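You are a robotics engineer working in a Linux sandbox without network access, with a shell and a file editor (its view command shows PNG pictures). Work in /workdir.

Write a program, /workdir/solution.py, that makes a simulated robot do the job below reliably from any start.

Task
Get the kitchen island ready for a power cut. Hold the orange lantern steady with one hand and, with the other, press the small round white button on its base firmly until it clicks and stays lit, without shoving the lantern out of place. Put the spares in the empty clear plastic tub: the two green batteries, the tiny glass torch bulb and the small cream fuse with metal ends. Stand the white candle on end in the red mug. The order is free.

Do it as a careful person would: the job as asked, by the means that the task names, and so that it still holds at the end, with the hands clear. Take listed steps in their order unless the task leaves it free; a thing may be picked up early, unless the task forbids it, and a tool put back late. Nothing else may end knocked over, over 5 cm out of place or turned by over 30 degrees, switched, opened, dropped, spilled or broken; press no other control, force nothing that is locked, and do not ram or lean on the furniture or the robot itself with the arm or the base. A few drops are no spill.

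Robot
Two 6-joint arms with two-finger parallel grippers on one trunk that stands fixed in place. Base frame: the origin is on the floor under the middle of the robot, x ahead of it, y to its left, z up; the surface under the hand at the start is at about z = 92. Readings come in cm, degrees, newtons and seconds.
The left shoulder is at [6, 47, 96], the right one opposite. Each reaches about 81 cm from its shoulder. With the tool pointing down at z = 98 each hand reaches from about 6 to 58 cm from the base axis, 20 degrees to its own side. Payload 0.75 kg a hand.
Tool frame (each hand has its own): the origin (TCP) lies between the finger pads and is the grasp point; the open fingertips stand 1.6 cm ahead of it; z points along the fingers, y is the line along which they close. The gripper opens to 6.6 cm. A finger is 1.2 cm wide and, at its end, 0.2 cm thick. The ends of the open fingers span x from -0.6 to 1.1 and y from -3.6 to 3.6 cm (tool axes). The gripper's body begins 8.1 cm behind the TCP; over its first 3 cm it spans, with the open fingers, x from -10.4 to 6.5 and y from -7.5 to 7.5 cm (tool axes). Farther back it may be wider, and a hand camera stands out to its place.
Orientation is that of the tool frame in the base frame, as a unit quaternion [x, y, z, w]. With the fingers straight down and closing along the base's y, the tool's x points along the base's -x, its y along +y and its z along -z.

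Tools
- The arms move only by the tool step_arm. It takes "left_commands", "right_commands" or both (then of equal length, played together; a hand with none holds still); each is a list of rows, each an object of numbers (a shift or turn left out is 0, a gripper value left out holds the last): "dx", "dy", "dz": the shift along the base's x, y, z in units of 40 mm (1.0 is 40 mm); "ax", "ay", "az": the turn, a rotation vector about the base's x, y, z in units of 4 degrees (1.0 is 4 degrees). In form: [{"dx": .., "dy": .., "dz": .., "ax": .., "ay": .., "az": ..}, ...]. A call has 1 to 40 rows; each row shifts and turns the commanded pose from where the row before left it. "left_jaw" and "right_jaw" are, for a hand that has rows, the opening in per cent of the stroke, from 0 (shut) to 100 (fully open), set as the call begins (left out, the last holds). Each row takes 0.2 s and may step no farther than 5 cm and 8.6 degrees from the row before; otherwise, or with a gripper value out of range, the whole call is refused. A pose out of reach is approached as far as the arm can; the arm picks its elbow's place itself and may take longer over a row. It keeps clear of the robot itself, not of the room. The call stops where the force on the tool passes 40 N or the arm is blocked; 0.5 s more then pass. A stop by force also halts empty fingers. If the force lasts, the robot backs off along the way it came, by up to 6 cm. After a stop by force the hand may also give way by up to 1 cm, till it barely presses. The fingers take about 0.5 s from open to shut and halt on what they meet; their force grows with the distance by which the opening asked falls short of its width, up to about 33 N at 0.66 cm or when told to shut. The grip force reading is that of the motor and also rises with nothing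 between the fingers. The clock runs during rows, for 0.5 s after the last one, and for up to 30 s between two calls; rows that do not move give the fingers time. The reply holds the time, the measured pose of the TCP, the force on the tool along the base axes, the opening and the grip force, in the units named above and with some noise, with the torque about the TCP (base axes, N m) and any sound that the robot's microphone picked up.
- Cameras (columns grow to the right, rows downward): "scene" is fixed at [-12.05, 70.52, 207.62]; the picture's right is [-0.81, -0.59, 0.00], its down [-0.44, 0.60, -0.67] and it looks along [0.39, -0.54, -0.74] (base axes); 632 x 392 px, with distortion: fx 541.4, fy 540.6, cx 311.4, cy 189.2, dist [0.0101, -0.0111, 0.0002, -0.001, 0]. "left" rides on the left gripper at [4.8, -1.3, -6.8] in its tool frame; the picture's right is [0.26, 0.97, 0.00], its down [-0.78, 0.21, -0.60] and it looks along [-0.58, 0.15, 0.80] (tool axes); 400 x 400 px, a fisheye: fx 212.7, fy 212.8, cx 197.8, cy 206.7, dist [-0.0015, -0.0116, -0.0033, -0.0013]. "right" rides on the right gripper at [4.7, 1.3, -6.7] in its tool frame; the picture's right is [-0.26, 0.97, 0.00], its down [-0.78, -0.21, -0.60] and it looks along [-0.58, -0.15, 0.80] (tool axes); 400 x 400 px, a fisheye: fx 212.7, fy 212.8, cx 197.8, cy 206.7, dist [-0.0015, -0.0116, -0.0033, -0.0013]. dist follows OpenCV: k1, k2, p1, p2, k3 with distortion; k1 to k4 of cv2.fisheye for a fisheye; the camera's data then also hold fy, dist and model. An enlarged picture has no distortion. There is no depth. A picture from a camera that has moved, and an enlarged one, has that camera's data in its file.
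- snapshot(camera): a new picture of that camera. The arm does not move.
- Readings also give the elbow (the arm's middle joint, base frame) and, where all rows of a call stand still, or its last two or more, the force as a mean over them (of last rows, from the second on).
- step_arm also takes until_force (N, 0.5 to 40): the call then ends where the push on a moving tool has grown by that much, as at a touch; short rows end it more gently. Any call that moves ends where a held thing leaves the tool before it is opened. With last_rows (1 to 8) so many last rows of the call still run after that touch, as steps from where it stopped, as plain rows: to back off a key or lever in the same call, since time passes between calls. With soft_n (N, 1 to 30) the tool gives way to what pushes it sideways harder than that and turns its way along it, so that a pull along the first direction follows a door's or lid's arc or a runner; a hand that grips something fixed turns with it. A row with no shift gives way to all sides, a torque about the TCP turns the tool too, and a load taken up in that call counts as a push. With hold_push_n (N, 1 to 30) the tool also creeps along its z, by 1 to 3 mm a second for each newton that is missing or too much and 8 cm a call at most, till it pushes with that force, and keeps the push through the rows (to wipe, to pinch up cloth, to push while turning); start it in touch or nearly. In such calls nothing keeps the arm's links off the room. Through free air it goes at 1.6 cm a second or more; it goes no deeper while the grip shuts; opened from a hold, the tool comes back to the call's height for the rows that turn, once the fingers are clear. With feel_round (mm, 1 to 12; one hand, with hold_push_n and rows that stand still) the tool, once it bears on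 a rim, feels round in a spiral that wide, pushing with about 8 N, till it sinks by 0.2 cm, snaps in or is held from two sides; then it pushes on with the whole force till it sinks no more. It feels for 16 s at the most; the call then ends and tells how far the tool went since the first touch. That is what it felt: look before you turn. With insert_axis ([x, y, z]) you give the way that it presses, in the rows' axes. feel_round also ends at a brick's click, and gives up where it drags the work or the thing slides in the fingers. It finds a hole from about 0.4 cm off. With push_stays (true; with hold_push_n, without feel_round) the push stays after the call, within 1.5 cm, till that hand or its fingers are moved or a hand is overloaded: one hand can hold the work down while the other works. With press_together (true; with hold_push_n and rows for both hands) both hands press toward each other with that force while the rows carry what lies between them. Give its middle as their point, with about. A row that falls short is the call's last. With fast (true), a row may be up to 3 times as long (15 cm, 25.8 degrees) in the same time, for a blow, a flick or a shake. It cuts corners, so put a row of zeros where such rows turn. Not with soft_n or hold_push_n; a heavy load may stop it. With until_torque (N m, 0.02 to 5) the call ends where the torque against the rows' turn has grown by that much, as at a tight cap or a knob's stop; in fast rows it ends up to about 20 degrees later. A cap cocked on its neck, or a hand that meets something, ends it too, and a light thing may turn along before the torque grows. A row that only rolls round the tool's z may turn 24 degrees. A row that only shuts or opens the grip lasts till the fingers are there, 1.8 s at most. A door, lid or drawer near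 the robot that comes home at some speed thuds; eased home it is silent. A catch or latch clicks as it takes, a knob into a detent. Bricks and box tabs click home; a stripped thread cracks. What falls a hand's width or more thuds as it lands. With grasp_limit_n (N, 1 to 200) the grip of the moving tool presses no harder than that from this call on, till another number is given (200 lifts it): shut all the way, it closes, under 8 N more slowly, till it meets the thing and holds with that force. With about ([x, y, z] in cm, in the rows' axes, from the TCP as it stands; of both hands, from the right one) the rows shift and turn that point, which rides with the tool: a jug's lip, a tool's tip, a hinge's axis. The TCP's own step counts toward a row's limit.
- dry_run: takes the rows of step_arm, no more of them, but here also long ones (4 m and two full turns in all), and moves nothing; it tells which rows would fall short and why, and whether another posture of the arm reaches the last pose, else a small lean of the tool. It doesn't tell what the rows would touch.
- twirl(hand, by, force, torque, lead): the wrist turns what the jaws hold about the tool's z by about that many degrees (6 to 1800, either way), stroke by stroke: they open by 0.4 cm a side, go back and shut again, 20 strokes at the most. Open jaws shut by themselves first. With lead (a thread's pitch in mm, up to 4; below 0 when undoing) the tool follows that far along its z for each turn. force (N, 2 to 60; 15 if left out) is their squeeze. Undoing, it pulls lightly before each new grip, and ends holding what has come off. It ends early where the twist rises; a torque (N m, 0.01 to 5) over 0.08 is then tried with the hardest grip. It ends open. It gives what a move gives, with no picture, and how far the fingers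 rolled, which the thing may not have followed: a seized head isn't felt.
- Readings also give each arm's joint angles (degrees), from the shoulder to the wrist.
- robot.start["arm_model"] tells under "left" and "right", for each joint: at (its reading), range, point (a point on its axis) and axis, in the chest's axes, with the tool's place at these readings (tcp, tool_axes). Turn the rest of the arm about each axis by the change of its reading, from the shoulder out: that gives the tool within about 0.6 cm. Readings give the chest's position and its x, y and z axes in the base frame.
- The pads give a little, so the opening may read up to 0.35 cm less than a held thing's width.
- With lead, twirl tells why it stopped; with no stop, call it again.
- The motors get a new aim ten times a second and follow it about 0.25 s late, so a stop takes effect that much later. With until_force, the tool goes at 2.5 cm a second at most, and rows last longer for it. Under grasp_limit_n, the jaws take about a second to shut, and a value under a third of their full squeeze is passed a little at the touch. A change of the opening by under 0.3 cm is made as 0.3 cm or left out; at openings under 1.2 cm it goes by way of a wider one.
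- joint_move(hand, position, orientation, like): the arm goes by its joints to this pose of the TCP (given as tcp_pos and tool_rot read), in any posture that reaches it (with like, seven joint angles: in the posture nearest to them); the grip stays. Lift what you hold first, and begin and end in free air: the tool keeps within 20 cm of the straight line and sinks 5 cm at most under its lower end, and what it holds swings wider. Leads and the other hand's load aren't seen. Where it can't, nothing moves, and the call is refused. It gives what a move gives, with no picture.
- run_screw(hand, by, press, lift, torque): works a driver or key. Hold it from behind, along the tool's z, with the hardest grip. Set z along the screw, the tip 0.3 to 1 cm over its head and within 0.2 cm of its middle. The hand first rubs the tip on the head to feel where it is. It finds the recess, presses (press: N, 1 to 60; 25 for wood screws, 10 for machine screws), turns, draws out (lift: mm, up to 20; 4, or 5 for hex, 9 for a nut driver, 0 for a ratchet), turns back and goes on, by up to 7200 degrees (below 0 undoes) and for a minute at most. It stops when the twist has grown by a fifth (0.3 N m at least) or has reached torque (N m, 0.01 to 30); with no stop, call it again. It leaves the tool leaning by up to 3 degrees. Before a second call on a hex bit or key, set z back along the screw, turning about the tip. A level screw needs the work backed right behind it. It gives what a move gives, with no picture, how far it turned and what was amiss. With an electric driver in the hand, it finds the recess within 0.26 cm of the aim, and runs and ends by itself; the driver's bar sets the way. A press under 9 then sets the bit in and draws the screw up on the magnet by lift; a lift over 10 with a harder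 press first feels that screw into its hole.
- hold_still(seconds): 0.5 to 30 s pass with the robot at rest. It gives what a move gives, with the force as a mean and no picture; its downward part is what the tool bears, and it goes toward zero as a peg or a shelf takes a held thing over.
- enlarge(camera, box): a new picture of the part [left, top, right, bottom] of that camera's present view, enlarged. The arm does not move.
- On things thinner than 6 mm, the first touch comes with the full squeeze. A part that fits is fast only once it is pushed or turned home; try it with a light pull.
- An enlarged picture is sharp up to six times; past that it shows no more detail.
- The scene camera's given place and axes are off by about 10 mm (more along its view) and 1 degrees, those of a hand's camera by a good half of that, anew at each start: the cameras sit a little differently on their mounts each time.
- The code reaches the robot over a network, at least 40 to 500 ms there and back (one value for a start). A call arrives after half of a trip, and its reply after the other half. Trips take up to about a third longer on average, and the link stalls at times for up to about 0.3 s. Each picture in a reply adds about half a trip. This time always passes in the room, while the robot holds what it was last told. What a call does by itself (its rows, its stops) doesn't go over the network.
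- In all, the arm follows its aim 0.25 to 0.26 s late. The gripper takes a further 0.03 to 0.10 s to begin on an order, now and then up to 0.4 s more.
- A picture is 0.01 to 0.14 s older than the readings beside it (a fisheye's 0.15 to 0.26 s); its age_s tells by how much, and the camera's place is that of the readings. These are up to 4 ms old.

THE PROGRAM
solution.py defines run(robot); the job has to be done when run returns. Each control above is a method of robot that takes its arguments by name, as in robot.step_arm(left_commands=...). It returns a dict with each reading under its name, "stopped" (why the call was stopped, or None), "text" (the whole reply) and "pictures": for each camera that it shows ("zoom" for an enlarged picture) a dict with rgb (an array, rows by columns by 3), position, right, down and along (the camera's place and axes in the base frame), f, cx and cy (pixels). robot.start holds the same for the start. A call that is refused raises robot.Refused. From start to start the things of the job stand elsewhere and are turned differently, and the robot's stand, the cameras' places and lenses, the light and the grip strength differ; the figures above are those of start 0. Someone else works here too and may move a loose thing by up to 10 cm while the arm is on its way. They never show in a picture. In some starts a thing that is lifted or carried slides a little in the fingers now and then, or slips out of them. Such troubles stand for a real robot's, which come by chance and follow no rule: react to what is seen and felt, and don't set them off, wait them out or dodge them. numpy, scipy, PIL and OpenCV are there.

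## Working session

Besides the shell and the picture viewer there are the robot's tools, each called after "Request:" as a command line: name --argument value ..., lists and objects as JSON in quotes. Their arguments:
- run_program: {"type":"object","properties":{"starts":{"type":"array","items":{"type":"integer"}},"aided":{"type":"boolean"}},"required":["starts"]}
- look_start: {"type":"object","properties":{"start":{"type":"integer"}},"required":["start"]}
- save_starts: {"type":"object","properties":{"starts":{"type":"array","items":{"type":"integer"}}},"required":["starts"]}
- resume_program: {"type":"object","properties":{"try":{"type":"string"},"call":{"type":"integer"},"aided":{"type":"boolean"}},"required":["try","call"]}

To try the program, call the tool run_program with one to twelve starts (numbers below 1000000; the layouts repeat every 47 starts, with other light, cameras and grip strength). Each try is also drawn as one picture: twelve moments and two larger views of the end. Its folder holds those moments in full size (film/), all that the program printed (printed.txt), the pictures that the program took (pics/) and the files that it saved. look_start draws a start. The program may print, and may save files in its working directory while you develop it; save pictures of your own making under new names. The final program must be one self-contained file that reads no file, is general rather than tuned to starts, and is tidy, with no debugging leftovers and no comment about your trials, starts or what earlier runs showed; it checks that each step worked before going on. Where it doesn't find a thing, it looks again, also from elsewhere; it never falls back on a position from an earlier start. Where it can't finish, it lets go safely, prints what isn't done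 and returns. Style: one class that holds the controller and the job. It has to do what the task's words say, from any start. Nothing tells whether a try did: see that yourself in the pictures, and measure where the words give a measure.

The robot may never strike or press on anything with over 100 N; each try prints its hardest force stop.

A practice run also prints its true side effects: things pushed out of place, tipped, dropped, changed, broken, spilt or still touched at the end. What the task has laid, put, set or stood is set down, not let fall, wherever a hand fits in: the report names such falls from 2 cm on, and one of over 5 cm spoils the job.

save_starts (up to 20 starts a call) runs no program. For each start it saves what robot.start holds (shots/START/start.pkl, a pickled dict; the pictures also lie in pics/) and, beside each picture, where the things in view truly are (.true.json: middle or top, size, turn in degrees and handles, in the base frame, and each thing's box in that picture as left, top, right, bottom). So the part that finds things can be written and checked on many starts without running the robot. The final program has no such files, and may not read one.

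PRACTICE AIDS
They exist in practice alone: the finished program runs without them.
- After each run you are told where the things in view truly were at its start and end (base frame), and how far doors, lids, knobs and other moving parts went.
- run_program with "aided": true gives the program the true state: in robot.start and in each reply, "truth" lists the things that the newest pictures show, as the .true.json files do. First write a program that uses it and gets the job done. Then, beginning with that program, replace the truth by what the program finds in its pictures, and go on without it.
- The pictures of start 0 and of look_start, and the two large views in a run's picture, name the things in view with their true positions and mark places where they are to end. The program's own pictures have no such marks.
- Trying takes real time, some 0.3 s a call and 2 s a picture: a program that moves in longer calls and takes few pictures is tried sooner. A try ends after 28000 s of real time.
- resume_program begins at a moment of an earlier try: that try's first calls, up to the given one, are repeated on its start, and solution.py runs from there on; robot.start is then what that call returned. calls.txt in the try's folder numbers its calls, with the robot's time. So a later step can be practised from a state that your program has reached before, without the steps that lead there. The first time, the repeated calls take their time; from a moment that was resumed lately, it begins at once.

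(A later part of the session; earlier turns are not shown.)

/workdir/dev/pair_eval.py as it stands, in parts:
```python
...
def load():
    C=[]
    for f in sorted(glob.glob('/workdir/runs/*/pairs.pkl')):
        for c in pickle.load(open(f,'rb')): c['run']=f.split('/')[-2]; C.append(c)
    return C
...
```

```bash
cd /workdir; cat src/00_head.py src/40_ctrl.py src/90_main.py
```

```text
"""Gets the kitchen island ready for a power cut.

The scene camera's pictures are joined into a chart of the worktop's grain.
Each hand picture is matched to that chart, which tells where the hand truly
is. Things are found by fitting simple solids to their colours and edges, and
every move is planned against those solids.

Lengths are in cm, angles in degrees and forces in N, all in the base frame.
"""
from types import SimpleNamespace

import cv2
import numpy as np
from scipy.optimize import least_squares
from scipy.spatial.transform import Rotation

TOP = 92.0                              # height of the worktop
UP = np.array([0.0, 0.0, 1.0])
DOWN = np.diag([-1.0, 1.0, -1.0])       # the tool, pointing straight down
CELL = 0.12                             # size of a cell of the chart
CHART_LOW = np.array([20.0, -80.0])
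CHART_SHAPE = (600, 1320)
WORK_LOW, WORK_HIGH = np.array([28.0, -62.0]), np.array([74.0, 60.0])
FREE_DEPTH = 28.0                       # of the worktop's front strip, which holds only the job's things

STROKE = 6.6                            # full opening of a gripper
TIP = np.array([0.25, 0.0, 1.6])        # middle of the fingertips, tool frame
TIP_HALF_WIDTH = 0.5
JOINT_SPREAD = np.array([1.5, 1.0, 1.0, 4.0, 1.5, 2.0])    # likely errors of the joints' readings
STIFFNESS = np.array([6.0, 2.6, 7.0, 1.2, 0.9, 0.4])       # of the joints, N m a degree
JOINT_WEIGHTS = np.array([2.0, 1.5, 1.2, 0.5, 0.7, 0.3])   # how much each joint's turn sweeps
POSE_SPREAD = np.array([0.2, 0.2, 0.2, 0.5, 0.5, 0.5])     # likely errors of the pose once those are known

BAR = 26.2                              # height of the lantern's handle
BUTTON = np.array([0.0, -6.6, 4.5])     # middle of the button's face, lantern frame
TUB_STRAIGHT, TUB_CORNER, TUB_HEIGHT = 3.7, 2.2, 7.0
TUB_FLOOR, MUG_FLOOR = 0.4, 0.6
RELIEF = 6.0                            # share of the lantern's weight that a hand takes up to move it


class Setback(Exception):
    """A step did not work and may be tried afresh."""


# ----------------------------------------------------------------- the job

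class PowerCutJob:
    """Drives both arms, keeps track of the things and does the job."""

    def __init__(self, robot):
        self.robot, self.reply = robot, robot.start
        self.random = np.random.default_rng(0)
        self.arms = [make_arm(name, robot.start) for name in ("left", "right")]
        for arm in self.arms:
            camera, (tcp, tool) = make_view(robot.start["pictures"][arm.name]), self.read_pose(arm)
            arm.lens, arm.lens_axes = (camera.position - tcp) @ tool, tool.T @ camera.axes
        self.scene_error = np.zeros(6)
        self.chart = np.zeros(CHART_SHAPE, np.float32)
        self.edge = WORK_LOW[0]
        self.things, self.last_seen, self.vain_searches, self.let_go = [], {}, [], None
        self.lantern_place, self.misses, self.clicked = None, 0, False

    # -- readings

    def call(self, control, **arguments):
        """Uses one of the robot's controls and keeps its readings. A click at the held lantern is its button's."""
        reply = getattr(self.robot, control)(**arguments)
        if "left_tcp_pos" in reply:
            self.reply = reply
        if "click" in str(reply.get("heard")) and any(map(self.holds_lantern, self.arms)):
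            self.clicked = True
        return reply

    def other(self, arm):
        return self.arms[arm is self.arms[0]]

    def holds_lantern(self, arm):
        return arm.held is not None and arm.held.thing.kind == "lantern"

    def width(self, arm):
        return self.reply[f"{arm.name}_width"]

    def read_pose(self, arm):
        return (np.array(self.reply[f"{arm.name}_tcp_pos"]),
                Rotation.from_quat(self.reply[f"{arm.name}_tool_rot"]).as_matrix())

    def read_joints(self, arm, pose=None):
        """The motors' angles, refined by the tool's pose, which reads more finely."""
        q = np.array(self.reply[f"{arm.name}_joint angles"])[arm.joints] * arm.sense
        fine = inverse(arm, *(pose or self.read_pose(arm)), np.sign(q[4]))
        return fine if np.abs(fine - q).max() < 1.0 else q

    def joints(self, arm):
        return self.read_joints(arm) + arm.offsets

    def pose(self, arm, q=None):
        """The best estimate of the tool's true pose."""
        tcp, tool = forward(arm, self.joints(arm) if q is None else q)
        return tcp + arm.slip[:3], turn(arm.slip[3:]) @ tool

    def solve(self, arm, tcp, tool, branch):
        return inverse(arm, tcp - arm.slip[:3], turn(-arm.slip[3:]) @ tool, branch)

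    # -- moving

    def send(self, arm, aims, rest=1, **options):
        """Leads the aim through some joint angles, the first of which it is at."""
        tcp, tool = forward(arm, np.array(aims))
        steps = np.hstack([np.diff(tcp, axis=0), turn_between(tool[:-1], tool[1:])]) if len(aims) > 1 else []
        rows = []
        for step in steps:
            parts = int(max(length(step[:3]) / 4.8, length(step[3:]) / 8.3)) + 1
            rows += [dict(zip(("dx", "dy", "dz", "ax", "ay", "az"), (step / 4 / parts).tolist()))] * parts
        rows += [{"dx": 0.0}] * rest
        for first in range(0, len(rows), 40):
            reply = self.call("step_arm", **{f"{arm.name}_commands": rows[first:first + 40]}, **options)
            if reply["stopped"]:
                for each in self.arms:      # a stop puts the aims where the arms are
                    each.burden, each.way = np.zeros(3), np.zeros(6)
                    each.aim = self.aim_for(each, self.joints(each))
                raise Setback(f"the {arm.name} arm was stopped: {reply['stopped']}")
        return reply

    def aim_for(self, arm, q):
        """The aim that brings the soft joints to a posture, against their friction and the arm's burden."""
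        return q - arm.offsets + trail(arm, q, arm.way) + joint_torques(arm, q, arm.burden) / STIFFNESS

    def drive(self, arm, path, pace=2.8, **options):
        """Follows a path of joint angles through free air at some cm a row."""
        last = turned = self.joints(arm)
        aims = [self.aim_for(arm, last)]
        for goal in path:
            tcp, tool = forward(arm, np.linspace(last, goal, 9))
            extent = max(length(np.diff(tcp, axis=0)).sum(), length(turn_between(tool[:-1], tool[1:])).sum() / 2.4,
                         np.abs(goal - last).max() / 2.8)
            for q in np.linspace(last, goal, int(extent / pace) + 2)[1:]:
                clear = np.abs(q - turned) > 0.08
                arm.way, turned = np.where(clear, np.sign(q - turned), arm.way), np.where(clear, q, turned)
                aims.append(self.aim_for(arm, q))
            last = goal
        self.send(arm, aims, **options)
        arm.aim = self.aim_for(arm, self.joints(arm))

    def calibrate_friction(self, arm):
        """Rocks all joints a little and sets the leads by the motion that is lost on turning back."""
        middle, lost = self.joints(arm), []
        for way in (1, -1, 1):
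            goal = middle + way * np.array([1.2, -1.8, 2.0, 2.0, 2.0, 2.0])
            self.drive(arm, [goal], pace=0.7)
            lost.append((goal - self.joints(arm)) / (trail(arm, middle, arm.way) - trail(arm, middle, -arm.way)))
        arm.friction = np.clip(0.9 * arm.friction * (1 + np.mean(lost[1:], axis=0)), 0.2, 1.6)

    def shift_aim(self, arm, aim):
        """Moves an arm's aim, whether or not the joints can follow."""
        aims, arm.aim = np.linspace(arm.aim, aim, 4), aim
        return self.send(arm, aims, rest=2)

    def bear(self, arm, force, q):
        """Makes the fingertips exert a force on what they touch at a posture, or less if the strain reads high."""
        change = joint_torques(arm, q, force - arm.burden)
        arm.way = np.where(np.abs(change) > 0.02, np.sign(change), arm.way)
        for arm.burden in np.linspace(arm.burden, force, 2 + int(length(force - arm.burden) / 5) * force.any())[1:]:
            if length(self.shift_aim(arm, self.aim_for(arm, q))[f"{arm.name}_mean force"]) > 24:
                break

    def line(self, arm, q, tcp, tool, count=None):
        """Joint angles along the straight way from a posture to a tool pose."""
        start, facing = self.pose(arm, q)
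        swing = turn_between(facing, tool)
        count = count or int(max(length(tcp - start), length(swing) / 3)) + 1
        share = np.linspace(0, 1, count + 1)[1:, None]
        return self.solve(arm, start + share * (tcp - start), turn(share * swing) @ facing, np.sign(q[4]))

    def glide(self, arm, tcp, tool, within=0.4, pace=1.0):
        """Moves the tool straight to a pose, leg by leg, and corrects what the soft joints leave over."""
        owed = np.zeros(6)
        for _ in range(len(self.line(arm, self.joints(arm), tcp, tool)) // 3 + 3):
            here = self.joints(arm)
            path = self.line(arm, here, tcp, tool)[:4]
            if np.abs(np.diff(np.vstack([here, path]), axis=0)).max() > 25:
                raise Setback(f"the {arm.name} arm cannot move straight there")
            self.drive(arm, path, pace)
            (reached, facing), owed = self.pose(arm), owed + path[-1] - self.joints(arm)
            if length(reached - self.pose(arm, self.joints(arm) + owed)[0]) > 1.8:
                self.send(arm, [arm.aim + owed, arm.aim])
                raise Setback(f"something is in the {arm.name} hand's way")
            if length(reached - tcp) < within and length(turn_between(facing, tool)) < 8 * within:
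                break

    def withdraw(self, arm):
        """Takes a hand back out the way it went in, at the second try if need be."""
        way_out, arm.way_out = arm.way_out, None
        if way_out:
            try:
                self.glide(arm, *way_out, within=0.8)
            except Setback:
                self.glide(arm, *way_out, within=0.8)

    def set_jaw(self, arm, opening, force=200):
        """Opens or shuts a gripper and gives the width it comes to."""
        self.send(arm, [self.joints(arm)], rest=6 if force < 200 else 3, grasp_limit_n=force,
                  **{f"{arm.name}_jaw": float(np.clip(100 * opening / STROKE, 0, 100))})
        arm.opening = self.width(arm)
        return arm.opening

    # -- planning

    def solids(self, arm, without=()):
        """All that an arm has to keep clear of, but for the worktop. A lost thing may be anywhere round its place."""
        other = self.other(arm)
        lost = [cylinder(spot, spot + 9 * UP, 15) for kind, spot in self.last_seen.items()
                if kind in TALL and self.missing(kind) and kind not in self.vain_searches]
        return arm_solids(other, self.joints(other)) + [MAST] + self.standing(without) + lost

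    def standing(self, without=()):
        """The solids that stand on the worktop."""
        back = back_of_worktop(self.edge)
        for thing in self.things:
            if thing.kind != "lantern" and thing.centre[0] > self.edge + FREE_DEPTH - 5:
                back = eased(back, thing.centre + 4 * UP, 6)
        return [back] + [solid for thing in self.besides(without) for solid in thing_solids(thing)]

    def besides(self, without):
        return [thing for thing in self.things if not any(thing is left_out for left_out in without)]

    def gaps(self, arm, q, solids, opening=None):
        """The gaps that postures leave to each of the solids, to the worktop and to the arm itself.

        The hand counts as it is, or as empty if an opening is given. Its fingertips may near the worktop.
        """
        load = arm.held.spheres if arm.held and opening is None else None
        centres, radii = arm_spheres(arm, q, arm.opening if opening is None else opening, load)
        surface = eased(worktop, forward(arm, q)[0][..., None, :])
        return np.array([clearance(centres, radii, [solid]) for solid in solids + [surface]]
                        + [own_gap(arm, q, centres, radii) + 1.5])

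    def gap(self, arm, q, solids, opening=None):
        return self.gaps(arm, q, solids, opening).min(0)

    def route(self, arm, goal, margin=2.5):
        """A clear path of straight legs in joint space, or None. Near its ends it may be as tight as they are."""
        start, solids = self.joints(arm), self.solids(arm)
        ends = np.array([start, goal])
        end_tcps, end_gaps = forward(arm, ends)[0], self.gaps(arm, ends, solids)

        def clear(a, b):
            q = np.linspace(a, b, int(np.abs(b - a).max() / 2.5) + 3)
            tcp = forward(arm, q)[0]
            away = length(tcp[:, None] - end_tcps)
            allowed = np.minimum(margin, (end_gaps[:, None] - 0.3 + 0.12 * away).min(2))
            needed = np.maximum(allowed.min(0), np.minimum(allowed, 0.8))
            inward = np.minimum(self.edge + 4 if arm.held else 10, (end_tcps[:, 0] - 2 + 0.1 * away).min(1))
            upward = np.minimum(TOP + 11, (end_tcps[:, 2] - 1.5 + 0.15 * away).min(1))
            return ((tcp[:, 0] > inward) & (tcp[:, 2] > upward)).all() and (self.gaps(arm, q, solids) > needed).all()

        def apart(a, b):
            return length(JOINT_WEIGHTS * (a - b))

        def link(paths, via):
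            nearest = sorted(paths[1:], key=lambda path: apart(path[-1], via))[:2]
            return next((path + [via] for path in paths[:1] + nearest if clear(path[-1], via)), None)

        if clear(start, goal):
            return [goal]
        outward, homeward = [[start]], [[goal]]
        for spread in (12, 25, 8, 45):
            share = np.clip(self.random.uniform(-0.2, 1.2, (500, 1)), 0, 1)
            vias = start + share * (goal - start) + self.random.normal(0, spread, (500, 6)) / JOINT_WEIGHTS
            vias = vias[comfort(arm, vias) > 0]
            vias = vias[self.gap(arm, vias, solids) > margin]
            for via in vias[np.argsort(apart(vias, start) + apart(vias, goal))][:50]:
                out, back = link(outward, via), link(homeward, via)
                if out and back:
                    return out[1:] + back[-2::-1]
                outward, homeward = outward + [out] * bool(out), homeward + [back] * bool(back)
        return None

    def travel(self, arm, goal, path=None):
        """Moves an arm to a posture by a clear way."""
        path = path or self.route(arm, goal)
        if path is None:
            raise Setback(f"the {arm.name} arm has no clear way")
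        self.drive(arm, path)
        if np.abs(self.joints(arm) - goal).max() > 8:
            motor = goal - arm.offsets
            tcp, tool = forward(arm, motor)
            self.call("joint_move", hand=arm.name, position=tcp.tolist(),
                      orientation=Rotation.from_matrix(tool).as_quat().tolist(),
                      like=np.insert(motor * arm.sense, 2, 0).tolist())

    def postures(self, arm, tcp, tool):
        """For each tool pose, the more comfortable of the wrist's two postures, and its comfort."""
        both = np.array([self.solve(arm, tcp, tool, branch) for branch in (1, -1)])
        ease = comfort(arm, both)
        bent_down = (ease[0] > 3) & (np.abs(both[0, ..., 3]) < 125) | (ease[0] >= ease[1])
        return np.where(bent_down[..., None], both[0], both[1]), np.where(bent_down, ease[0], ease[1])

    def reach_costs(self, arm, tcp, tool, back, strength=0.0):
        """The postures on the straight way to tool poses from a little back, and what their joint angles cost.

        With strength, a bent elbow is worth more: a stretched arm cannot tell force from friction.
        """
        q = self.postures(arm, tcp, tool)[0]
        way = np.array([q] + [self.solve(arm, tcp + share * back, tool, np.sign(q[:, 4])) for share in (0.2, 0.55, 1)])
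        ease = np.where(np.abs(np.diff(way, axis=0)).max((0, 2)) < 25, comfort(arm, way).min(0), -1)
        costs = 1.5 * np.exp(-np.abs(ease) / 5) + strength * np.exp((40 - q[:, 2]) / 12) + 0.5 * (q[:, 4] < 0)
        return way, np.where(ease > 0, costs, np.inf)

    def with_gaps(self, arm, way, costs, solids, opening, most=1500):
        """Adds what the closeness of the solids costs. Only some of the cheaper ways are checked and stay in."""
        tried = np.argsort(costs + 2 * self.random.gumbel(size=len(costs)))[:min(most, np.isfinite(costs).sum())]
        gap = np.zeros(len(costs))
        gap[tried] = np.inf
        for q in way:
            tried = tried[gap[tried] > 0.25]
            gap[tried] = np.minimum(gap[tried], self.gap(arm, q[tried], solids, opening))
        return np.where(gap > 0.25, costs + 5 * np.exp(-np.abs(gap) / 0.7), np.inf)

    def rest_posture(self, arm):
        """The folded posture that hides least of the worktop from the scene camera."""
        swings = np.sign(arm.shoulder[1]) * np.arange(-15, 91, 15)
        postures = np.array([[swing, -35, 95, 0, 100, 0] for swing in swings], float)
        camera = self.robot.start["pictures"]["scene"]["position"]
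        rays = unit(plane_grid(WORK_LOW, (WORK_HIGH - WORK_LOW).astype(int) // 4, cell=4).reshape(-1, 3) - camera)
        centres, radii = arm_spheres(arm, postures, STROKE)
        miss = length(np.cross((centres - camera)[:, :, None], rays)) - radii[:, None]
        return postures[np.argmin((miss < 2).any(1).sum(1) + np.abs(swings) / 15)]

    def park(self, arm):
        """Folds an arm away, unless it holds something."""
        goal = self.rest_posture(arm)
        if not arm.held and np.abs(self.joints(arm) - goal).max() > 12:
            self.travel(arm, goal)

    # -- the job as a whole

    def recover(self):
        """Brings the hands clear of the things and the empty ones to rest, and looks for things that have moved."""
        self.call("hold_still", seconds=1.0)
        for arm in sorted(self.arms, key=lambda arm: arm.held is not None):
            self.check_grip(arm)
            if self.holds_lantern(arm):
                self.let_go_of_handle(arm)
            self.withdraw(arm)
        for arm in self.arms:
            self.park(arm)
        self.review()

    def attempt(self, step, *arguments, tries=10):
        """Carries out a step, afresh after each setback, and tells whether it worked."""
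        for _ in range(tries):
            try:
                if self.things:
                    self.recover()
                step(*arguments)
                return True
            except Exception as trouble:
                self.report(trouble)
        return False

    def report(self, trouble):
        print(f"Setback: {trouble}.")

    def run(self):
        """Does the whole job, comes back once to the steps that failed, and prints what is not done."""
        steps = {"put the fuse in the tub": (self.deliver, "fuse", "tub"),
                 "put the bulb in the tub": (self.deliver, "bulb", "tub"),
                 "put one battery in the tub": (self.deliver, "battery", "tub"),
                 "put the other battery in the tub": (self.deliver, "battery", "tub", 2),
                 "stand the candle in the mug": (self.deliver, "candle", "mug"),
                 "light the lantern": (self.light_lantern,)}
        undone = list(steps)
        if self.attempt(self.survey, tries=3):
            for name in 2 * undone:
                if name in undone and self.attempt(*steps[name]):
                    undone.remove(name)
                elif name in undone and not self.attempt(self.unload):
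                    break
            if not self.attempt(self.restore_lantern, tries=12):
                undone.append("put the lantern back as it stood")
            if not self.attempt(self.unload, tries=12):
                undone.append("clear the hands")
        print("Not done: " + "; ".join(undone) + "." if undone else "The job is done.")
```

```bash
cd /workdir; cat src/10_geom.py; cat dev/full.py dev/calls.py
```

```text
# ---------------------------------------------------------------- geometry

def unit(v):
    v = np.asarray(v, float)
    return v / (np.linalg.norm(v, axis=-1, keepdims=True) + 1e-12)


def length(v):
    return np.sqrt(np.einsum("...i,...i", v, v))


def turn(vector):
    """The rotation matrix of a rotation vector."""
    return Rotation.from_rotvec(vector, degrees=True).as_matrix()


def turn_between(start, end):
    """The rotation vector that takes one orientation to another."""
    return Rotation.from_matrix(end @ np.swapaxes(start, -1, -2)).as_rotvec(degrees=True)


def about(axis, angle):
    """Rotation matrices about the x (0), y (1) or z (2) axis."""
    angle = np.radians(angle)
    i, j = (axis + 1) % 3, (axis + 2) % 3
    matrix = np.zeros(np.shape(angle) + (3, 3))
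    matrix[..., axis, axis] = 1
    matrix[..., i, i] = matrix[..., j, j] = np.cos(angle)
    matrix[..., j, i] = np.sin(angle)
    matrix[..., i, j] = -np.sin(angle)
    return matrix


def heading(angle):
    return about(2, angle)[..., 0]


def bearing(v):
    return np.degrees(np.arctan2(v[..., 1], v[..., 0]))


def wrap(angle):
    return (angle + 180) % 360 - 180


def frame(z, y):
    """Tool orientations that point along z and close as nearly as may be along y."""
    z = unit(z)
    x = unit(np.cross(y, z))
    return np.stack(np.broadcast_arrays(x, np.cross(z, x), z), axis=-1)


def at_height(point, height):
    return np.array([point[0], point[1], TOP + height])


def among(options, index):
    """Some or one of a set of options, whose properties are arrays."""
    return SimpleNamespace(**{name: values[index] for name, values in vars(options).items()})


def cheapest(plans):
    """The cheapest of some plans, or None if none is possible."""
    return min((plan for plan in plans if plan and np.isfinite(plan.cost)), key=lambda plan: plan.cost, default=None)


def ring(centre, axis, radius, count=24):
    a = unit(np.cross(axis, UP if abs(unit(axis)[2]) < 0.9 else [1.0, 0, 0]))
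    b = np.cross(unit(axis), a)
    angle = np.linspace(0, 2 * np.pi, count, endpoint=False)[:, None]
    return centre + radius * (a * np.cos(angle) + b * np.sin(angle))


# -------------------------------------------------------------- kinematics

def make_arm(name, start):
    """An arm's dimensions and state. Mirrored joints are given a common sense."""
    model = start["arm_model"][name]
    joints = [i for i, (low, high) in enumerate(model["range"]) if high > low]
    points, axes = np.array(model["point"])[joints], np.array(model["axis"])[joints]
    shoulder, elbow, wrist, tcp = points[1], points[2], points[4], np.array(model["tcp"])
    sense = np.ones(6)
    sense[[0, 3, 5]] = np.sign([axes[0] @ UP, axes[3] @ (wrist - elbow), axes[5] @ (tcp - wrist)])
    q = np.array(model["at"])[joints] * sense
    lean = np.degrees(np.arctan2((elbow - shoulder) @ heading(q[0]), (elbow - shoulder)[2]))
    limits = np.sort(np.array(model["range"])[joints] * sense[:, None], axis=1)
    return SimpleNamespace(
        name=name, joints=joints, sense=sense, low=limits[:, 0], high=limits[:, 1],
        shoulder=shoulder + start["chest position"], crook=lean - q[1],
        links=length([elbow - shoulder, wrist - elbow, tcp - wrist]),
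        way=np.ones(6), friction=np.full(6, 0.8), aim=None, burden=np.zeros(3),
        offsets=np.zeros(6), slip=np.zeros(6), fixes=[], lens=None, lens_axes=None, lens_error=np.zeros(3),
        opening=STROKE, held=None, way_out=None)


def chain(arm, q):
    """Elbow, wrist and TCP positions, and the forearm's and the tool's orientations."""
    q = np.asarray(q, float)
    swing = about(2, q[..., 0])
    elbow = arm.shoulder + arm.links[0] * (swing @ about(1, q[..., 1] + arm.crook))[..., 2]
    forearm = swing @ about(1, q[..., 1] + q[..., 2]) @ about(2, q[..., 3])
    wrist = elbow + arm.links[1] * forearm[..., 2]
    tool = forearm @ about(1, q[..., 4]) @ about(2, q[..., 5])
    return elbow, wrist, wrist + arm.links[2] * tool[..., 2], forearm, tool


def forward(arm, q):
    _, _, tcp, _, tool = chain(arm, q)
    return tcp, tool


def inverse(arm, tcp, tool, branch):
    """Joint angles for tool poses; branch is the sign of the wrist's bend."""
    upper, lower, hand = arm.links
    reach = tcp - hand * tool[..., 2] - arm.shoulder
    span = length(reach)
    bend = np.arccos(np.clip((span ** 2 - upper ** 2 - lower ** 2) / (2 * upper * lower), -1, 1))
    lean = np.arccos(reach[..., 2] / span) - np.arctan2(lower * np.sin(bend), upper + lower * np.cos(bend))
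    swing, lean, bend = bearing(reach), np.degrees(lean), np.degrees(bend)
    rest = np.swapaxes(about(2, swing) @ about(1, lean + bend), -1, -2) @ tool
    roll = np.arctan2(branch * rest[..., 1, 2], branch * rest[..., 0, 2])
    pitch = branch * np.arccos(np.clip(rest[..., 2, 2], -1, 1))
    spin = np.arctan2(branch * rest[..., 2, 1], -branch * rest[..., 2, 0])
    return np.stack([swing, lean - arm.crook, bend + arm.crook, *np.degrees([roll, pitch, spin])], axis=-1)


def comfort(arm, q):
    """Degrees to the nearest joint limit or singular posture; negative if there is none to spare."""
    motor = q - arm.offsets
    limits = np.minimum(motor - arm.low - 4, arm.high - 4 - motor).min(axis=-1)
    elbow = np.minimum(q[..., 2] - arm.crook - 27, 150 - q[..., 2])
    return np.minimum(limits, np.minimum(elbow, np.abs(q[..., 4]) - 11))


def effort(start, end):
    """A small cost for going from one posture to another, most for bending the wrist the other way."""
    return np.abs(end - start) @ [1, 1, 1, 1, 1, 0.6] / 100 + (start[..., 4] * end[..., 4] < 0)


def joint_torques(arm, q, force):
    """The torques (N m) with which the fingertips exert a force."""
    elbow, wrist, tcp, forearm, tool = chain(arm, q)
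    across = about(2, q[0])[:, 1]
    axes = np.array([UP, across, across, forearm[:, 2], forearm[:, 1], tool[:, 2]])
    levers = tcp + tool @ TIP - np.array([arm.shoulder, arm.shoulder, elbow, wrist, wrist, wrist])
    return np.cross(axes, levers) @ force / 100


def trail(arm, q, way):
    """How far the aim has to lead each joint that moves forward (way 1) or backward (-1)."""
    reach = length((chain(arm, q)[1] - arm.shoulder)[:2])
    sag = np.array([0, 0.3 + 0.018 * reach, 0.3, 0, 0.1, 0])
    return way * arm.friction * [0.2, 0.14 + 0.018 * reach, 0.45, 0.3, 0.3, 0.3] - sag


# -------------------------------------------------------------- collisions

def hand_spheres(arm, opening):
    """Spheres (x, y, z, radius) in the tool frame that cover the hand."""
    side = 1 if arm.shoulder[1] < 0 else -1
    spheres = [(0, 0, -20, 4.0), (0, 0, -15.5, 3.8), (-1, 0, -11.5, 3.3), (-5, 0, -11.3, 2.2),
               (-8.2, 0, -11, 3.2), (5.2, 1.45 * side, -7.6, 1.4), (3.3, 1.45 * side, -8.1, 0.8)]
    spheres += [(x, y, -8.5, 1.45) for x in (-1.2, 1.2) for y in np.linspace(-6.4, 6.4, 7)]
    for back, radius in ((0.15, 0.15), (0.7, 0.26), (1.4, 0.4), (2.3, 0.58), (3.5, 0.82), (5.0, 1.12), (7.0, 1.3)):
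        spread = min(TIP_HALF_WIDTH + 0.35 * back, 2.8) - radius
        middle = TIP[0] * max(0.0, 1 - back / 7)
        spheres += [(middle + x, sign * (opening / 2 + radius), TIP[2] - back, radius)
                    for x in (-spread, 0, spread) for sign in (-1, 1)]
    return np.array(spheres, float)


def arm_spheres(arm, q, opening, load=None):
    """Centres and radii of the spheres that cover an arm, its hand and the load, given as spheres in the tool frame."""
    elbow, wrist, tcp, _, tool = chain(arm, q)
    local = hand_spheres(arm, opening)
    if load is not None:
        local = np.vstack([local, load])
    hand = tcp[..., None, :] + local[:, :3] @ np.swapaxes(tool, -1, -2)
    links = [arm.shoulder + (elbow - arm.shoulder) * t for t in (0.6, 0.8, 1.0)]
    links += [elbow + (wrist - elbow) * t for t in (0.17, 0.33, 0.5, 0.67, 0.83)]
    centres = np.concatenate([np.stack(links, axis=-2), hand], axis=-2)
    return centres, np.r_[np.full(len(links), 3.8), local[:, 3]]


def box_distance(a, b):
    """Signed distance from a rectangle, given how far a point lies beyond each pair of sides."""
    return np.hypot(np.maximum(a, 0), np.maximum(b, 0)) + np.minimum(np.maximum(a, b), 0)


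def cylinder(start, end, radius):
    """A cylinder with flat ends, as a distance function."""
    axis, middle, half = unit(end - start), (start + end) / 2, length(end - start) / 2

    def distance(p):
        along = (p - middle) @ axis
        return box_distance(length(p - middle - along[..., None] * axis) - radius, np.abs(along) - half)
    return distance


def rod(start, end, radius):
    """A rod with round ends, as a distance function."""
    def distance(p):
        along = np.clip(np.sum((p - start) * (end - start), axis=-1) / (length(end - start) ** 2 + 1e-9), 0, 1)
        return length(p - start - along[..., None] * (end - start)) - radius
    return distance


MAST = rod(np.array([-3.0, 0, TOP]), np.array([-3.0, 0, 200]), 9.0)


def worktop(p):
    return p[..., 2] - TOP


def eased(solid, point, radius=3.0):
    """A solid that gives way round a point where the fingertips are meant to come close."""
    return lambda p: solid(p) + radius / 2 * np.exp(-(length(p - point) / radius) ** 4)


def clearance(centres, radii, solids):
    """The least gap between sets of spheres and any of the solids."""
    gap = np.full(centres.shape[:-2], 8.0)
    for solid in solids:
        if centres.size and solid(centres[..., ::9, :]).min() < 22:
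            gap = np.minimum(gap, (solid(centres) - radii).min(axis=-1))
    return gap


def arm_solids(arm, q):
    """An arm at rest, as solids for the other one to avoid."""
    elbow, wrist, tcp, _, tool = chain(arm, q)
    half = arm.opening / 2 + 1
    rods = [((0, 0, -20), (0, 0, -11.5), 4.0), ((-3, 0, -11), (-8.2, 0, -11), 3.2),
            ((0, -6, -8.5), (0, 6, -8.5), 2.7), ((0, 0, -8), (5.2, 0, -7.6), 2.9),
            ((0, -half, -4.5), (0, half, -4.5), 3.0), ((0, -half, 0.3), (0, half, 0.3), 1.4)]
    return ([rod(arm.shoulder, elbow, 4.5), rod(elbow, wrist, 4.0)]
            + [rod(tcp + tool @ start, tcp + tool @ end, radius) for start, end, radius in rods])


def own_gap(arm, q, centres, radii):
    """The gap between a hand, with its load, and the links of its own arm."""
    elbow, wrist = (point[..., None, :] for point in chain(arm, q)[:2])
    links = [rod(elbow, wrist, 2.8), rod(arm.shoulder, elbow, 4.0), rod(arm.shoulder - 12 * UP, arm.shoulder, 9.0)]
    return clearance(centres[..., 11:, :], radii[11:], links)
import sys,shutil; sys.path.insert(0,'/workdir/dev')
import trace_job, harness
def run(robot):
    shutil.copy('/workdir/dev/job.py','job.py')
    harness.main(robot, lambda r: trace_job.Traced(r).run())
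import sys,pickle,numpy as np
np.set_printoptions(suppress=True,linewidth=200,precision=2)
log=pickle.load(open(sys.argv[1]+'/log.pkl','rb')); a=sys.argv[2]
for i in range(int(sys.argv[3]),int(sys.argv[4])):
    m,k,r=log[i]; rows=k.get(a+'_commands',[])
    d=4*np.array([[x.get(c,0) for c in('dx','dy','dz')] for x in rows]).sum(0) if rows else ''
    print(i,m[:5],len(rows),d,'->',np.array(r.get(a+'_tcp_pos',[])),np.array(r.get(a+'_ft_force',[])).round(0),r.get(a+'_width'),r.get('stopped') or '',r.get('heard') or '')
```

```bash
cd /workdir; cat > dev/jq.py <<'E'
import sys,pickle,numpy as np
np.set_printoptions(suppress=True,linewidth=220,precision=1)
log=pickle.load(open(sys.argv[1]+'/log.pkl','rb')); a=sys.argv[2]
for i in range(int(sys.argv[3]),int(sys.argv[4])):
    m,k,r=log[i]; rows=k.get(a+'_commands',[])
    d=4*np.array([[x.get(c,0) for c in('dx','dy','dz','ax','ay','az')] for x in rows]).sum(0) if rows else ''
    print(i,m[:5],r.get('time'),len(rows),d,'->',np.array(r.get(a+'_tcp_pos',[])),np.array(r.get(a+'_joint angles',[])),np.array(r.get(a+'_ft_force',[])).round(0),r.get(a+'_width'),r.get('stopped') or '',r.get('heard') or '')
E
python3 dev/jq.py runs/041_start328 right 272 292; python3 dev/jq.py runs/041_start328 left 272 292 | cut -c1-150 | head -5; grep -n "" runs/041_start328/log.txt | sed -n 1,400p | grep -n -i -E "stroke|setback" | head -30
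```

```text
272 enlar None 0  -> [] [] [] None  
273 snaps None 0  -> [] [] [] None  
274 step_ 483.2 5 [ 2.2  0.9 -3.4  0.1  0.4  1. ] -> [ 46.9 -12.6 121. ] [  47.9   -1.4    0.    90.4  -50.7   28.2 -122.5] [-1.  1.  6.] 3.78  
275 step_ 484.7 5 [ 1.7  0.8 -2.8 -0.4 -0.2  1.3] -> [ 48.7 -11.7 118.2] [  46.2    2.     0.    91.7  -55.2   22.9 -118.3] [-1.  2.  6.] 3.78  
276 step_ 485.7 2 [ 0.4  0.1 -0.8 -0.1  0.1  0.3] -> [ 49.  -11.5 117.5] [  46.1    2.8    0.    92.2  -57.7   21.9 -115.7] [-0.  1.  6.] 3.78  
277 step_ 487.1 3 [0. 0. 0. 0. 0. 0.] -> [ 49.1 -11.5 117.2] [  45.8    2.8    0.    92.4  -56.8   21.5 -116.6] [-3. -4.  2.] 0.9  
278 snaps None 0  -> [] [] [] None  
279 step_ 488.8 5 [-0.5 -0.5  2.3  1.7 -1.8  0.5] -> [ 49.1 -11.5 117.2] [  45.6    2.8    0.    92.5  -56.5   21.1 -116.7] [ 5.  7. -1.] 0.86  
280 step_ 490.4 5 [-0.2 -0.1  0.9  0.6 -0.8  0.3] -> [ 49.1 -11.6 117. ] [  45.4    2.8    0.    92.6  -54.9   20.9 -118.4] [  2.   3. -10.] 0.68  
281 snaps None 0  -> [] [] [] None  
282 step_ 499.1 40 [ 0.4  0.1  0.3 44.1 31.5 -2.9] -> [ 49.8 -11.7 117.7] [  40.4    2.3    0.    92.7  -21.2   11.8 -101.9] [  6.   0. -10.] 0.86  
283 step_ 507.8 40 [  0.1  -0.   -0.   67.2  51.1 -16.4] -> [ 49.5 -11.8 117.8] [ 39.6   1.9   0.   92.8  -8.9  11.8 -26.1] [  1.   1. -12.] 0.4  
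284 step_ 516.4 40 [  0.6   0.4  -1.1  65.7  52.8 -16.9] -> [ 49.8 -11.7 117. ] [39.1  2.5  0.  93.3 -2.7 10.5 47.1] [-0. -0. -5.] 0.36  
285 step_ 525.0 40 [  0.1  -0.1   0.1  65.7  52.5 -17.9] -> [ 49.7 -11.3 117. ] [ 39.5   2.7   0.   93.7  -5.    9.1 142.3] [ 4.  6. -9.] 0.4  
286 step_ 525.9 22 [ 0.1 -0.   0.1 34.3 27.8 -9.3] -> [ 49.6 -11.4 117.2] [ 39.6   2.5   0.   93.7  -5.4   9.3 138. ] [2. 2. 5.] 0.43 stopped in row 2 (right hand): the force on the tool passed its limit at 40 N (the readings are from after the stop); the commanded pose is now the measured one thud
287 hold_ 527.5 0  -> [ 49.6 -11.3 117.2] [ 39.6   2.5   0.   93.7  -5.3   9.2 137.9] [1. 1. 4.] 0.43  thud
288 step_ 528.9 3 [0. 0. 0. 0. 0. 0.] -> [ 49.3 -11.  117.2] [ 40.1   2.5   0.   93.7  -6.    9.3 141.7] [-1. -2. -3.] 3.85  
289 step_ 530.5 5 [-0.3  0.4 -0.   2.3  1.9 -0.2] -> [ 49.  -10.7 117.2] [ 40.3   2.5   0.   93.8  -3.6   9.1 142.3] [2. 0. 1.] 3.85  
290 snaps None 0  -> [] [] [] None  
291 hold_ 532.1 0  -> [ 49.  -10.7 117.2] [ 40.3   2.5   0.   93.8  -3.6   9.1 142.4] [ 1. -1.  0.] 3.85  
272 enlar None 0  -> [] [] [] None  
273 snaps None 0  -> [] [] [] None  
274 step_ 483.2 0  -> [ 25.4  48.5 120.6] [ -0.1 -35.2   0.   93.8  -4.4 103.3   1.9] [-0. -1.  0.] 4.43  
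275 step_ 484.7 0  -> [ 25.4  48.5 120.6] [ -0.1 -35.2   0.   93.8  -4.4 103.3   1.9] [ 0. -1.  0.] 4.43  
276 step_ 485.7 0  -> [ 25.4  48.5 120.6] [ -0.1 -35.2   0.   93.8  -4.4 103.3   1.9] [0. 1. 0.] 4.43  
20:20:  36     74s SETBACK the fuse does not show where it was
36:36:  63    122s SETBACK the fuse does not come to rest at the right height
164:164: 221    354s  plan_stroke left 1/29 lift 0 cost 18.5 y_z -1.00
165:165: 221    354s  plan_stroke right 15/29 lift 0 cost 1.0 y_z -0.89
166:166: 221    354s  stroke lantern * *
181:181: 246    431s  plan_stroke right 15/15 lift 0 cost 0.6 y_z 0.89
182:182: 246    431s  stroke lantern * *
196:196: 269    473s  plan_stroke left 1/3 lift 0 cost 20.1 y_z -0.99
197:197: 269    473s  plan_stroke right 3/3 lift 0 cost 1.4 y_z 0.00
198:198: 269    473s  stroke lantern * *
207:207: 286    526s SETBACK the right arm was stopped: stopped in row 2 (right hand): the force on the tool passed its limit at 40 N (the readings are from after the stop); the commanded pose is now the measured one
212:212: 290    530s SETBACK the lantern has slipped out of the right hand
214:214: 293    537s SETBACK the right arm cannot move straight there
217:217: 295    542s SETBACK the right arm was stopped: stopped in row 10 (right hand): the arm was blocked (hand on something outside); the commanded pose is now the measured one
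220:220: 297    546s SETBACK the right arm was stopped: stopped in row 4 (right hand): the force on the tool passed its limit at 40 N (the readings are from after the stop); the commanded pose is now the measured one
230:230: 304    552s  plan_stroke right 16/16 lift 0 cost 0.5 y_z 0.74
231:231: 304    552s  stroke lantern * *
245:245: 327    619s  plan_stroke right 19/31 lift 0 cost 0.8 y_z -0.93
246:246: 327    619s  stroke lantern * *
260:260: 350    664s  plan_stroke right 17/17 lift 0 cost 0.5 y_z 0.71
261:261: 350    664s  stroke lantern * *
275:275: 374    705s  plan_stroke right 3/3 lift 0 cost 1.4 y_z 0.03
276:276: 374    705s  stroke lantern * *
298:298: 409    761s SETBACK the left arm was stopped: stopped in row 39 (left hand): the force on the tool passed its limit at 40 N (the readings are from after the stop); the commanded pose is now the measured one
320:320: 435    808s SETBACK the left arm was stopped: stopped in row 37 (left hand): the force on the tool passed its limit at 40 N (the readings are from after the stop); the commanded pose is now the measured one
342:342: 461    857s SETBACK the left arm was stopped: stopped in row 39 (left hand): the force on the tool passed its limit at 40 N (the readings are from after the stop); the commanded pose is now the measured one
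357:357: 476    878s  plan_stroke right 6/6 lift 0 cost 0.8 y_z -0.11
358:358: 476    878s  stroke lantern * *
382:382: 514    943s SETBACK the left arm was stopped: stopped in row 3 (left hand): the force on the tool passed its limit at 40 N (the readings are from after the stop); the commanded pose is now the measured one
384:384: 519    950s SETBACK something is in the left hand's way
```

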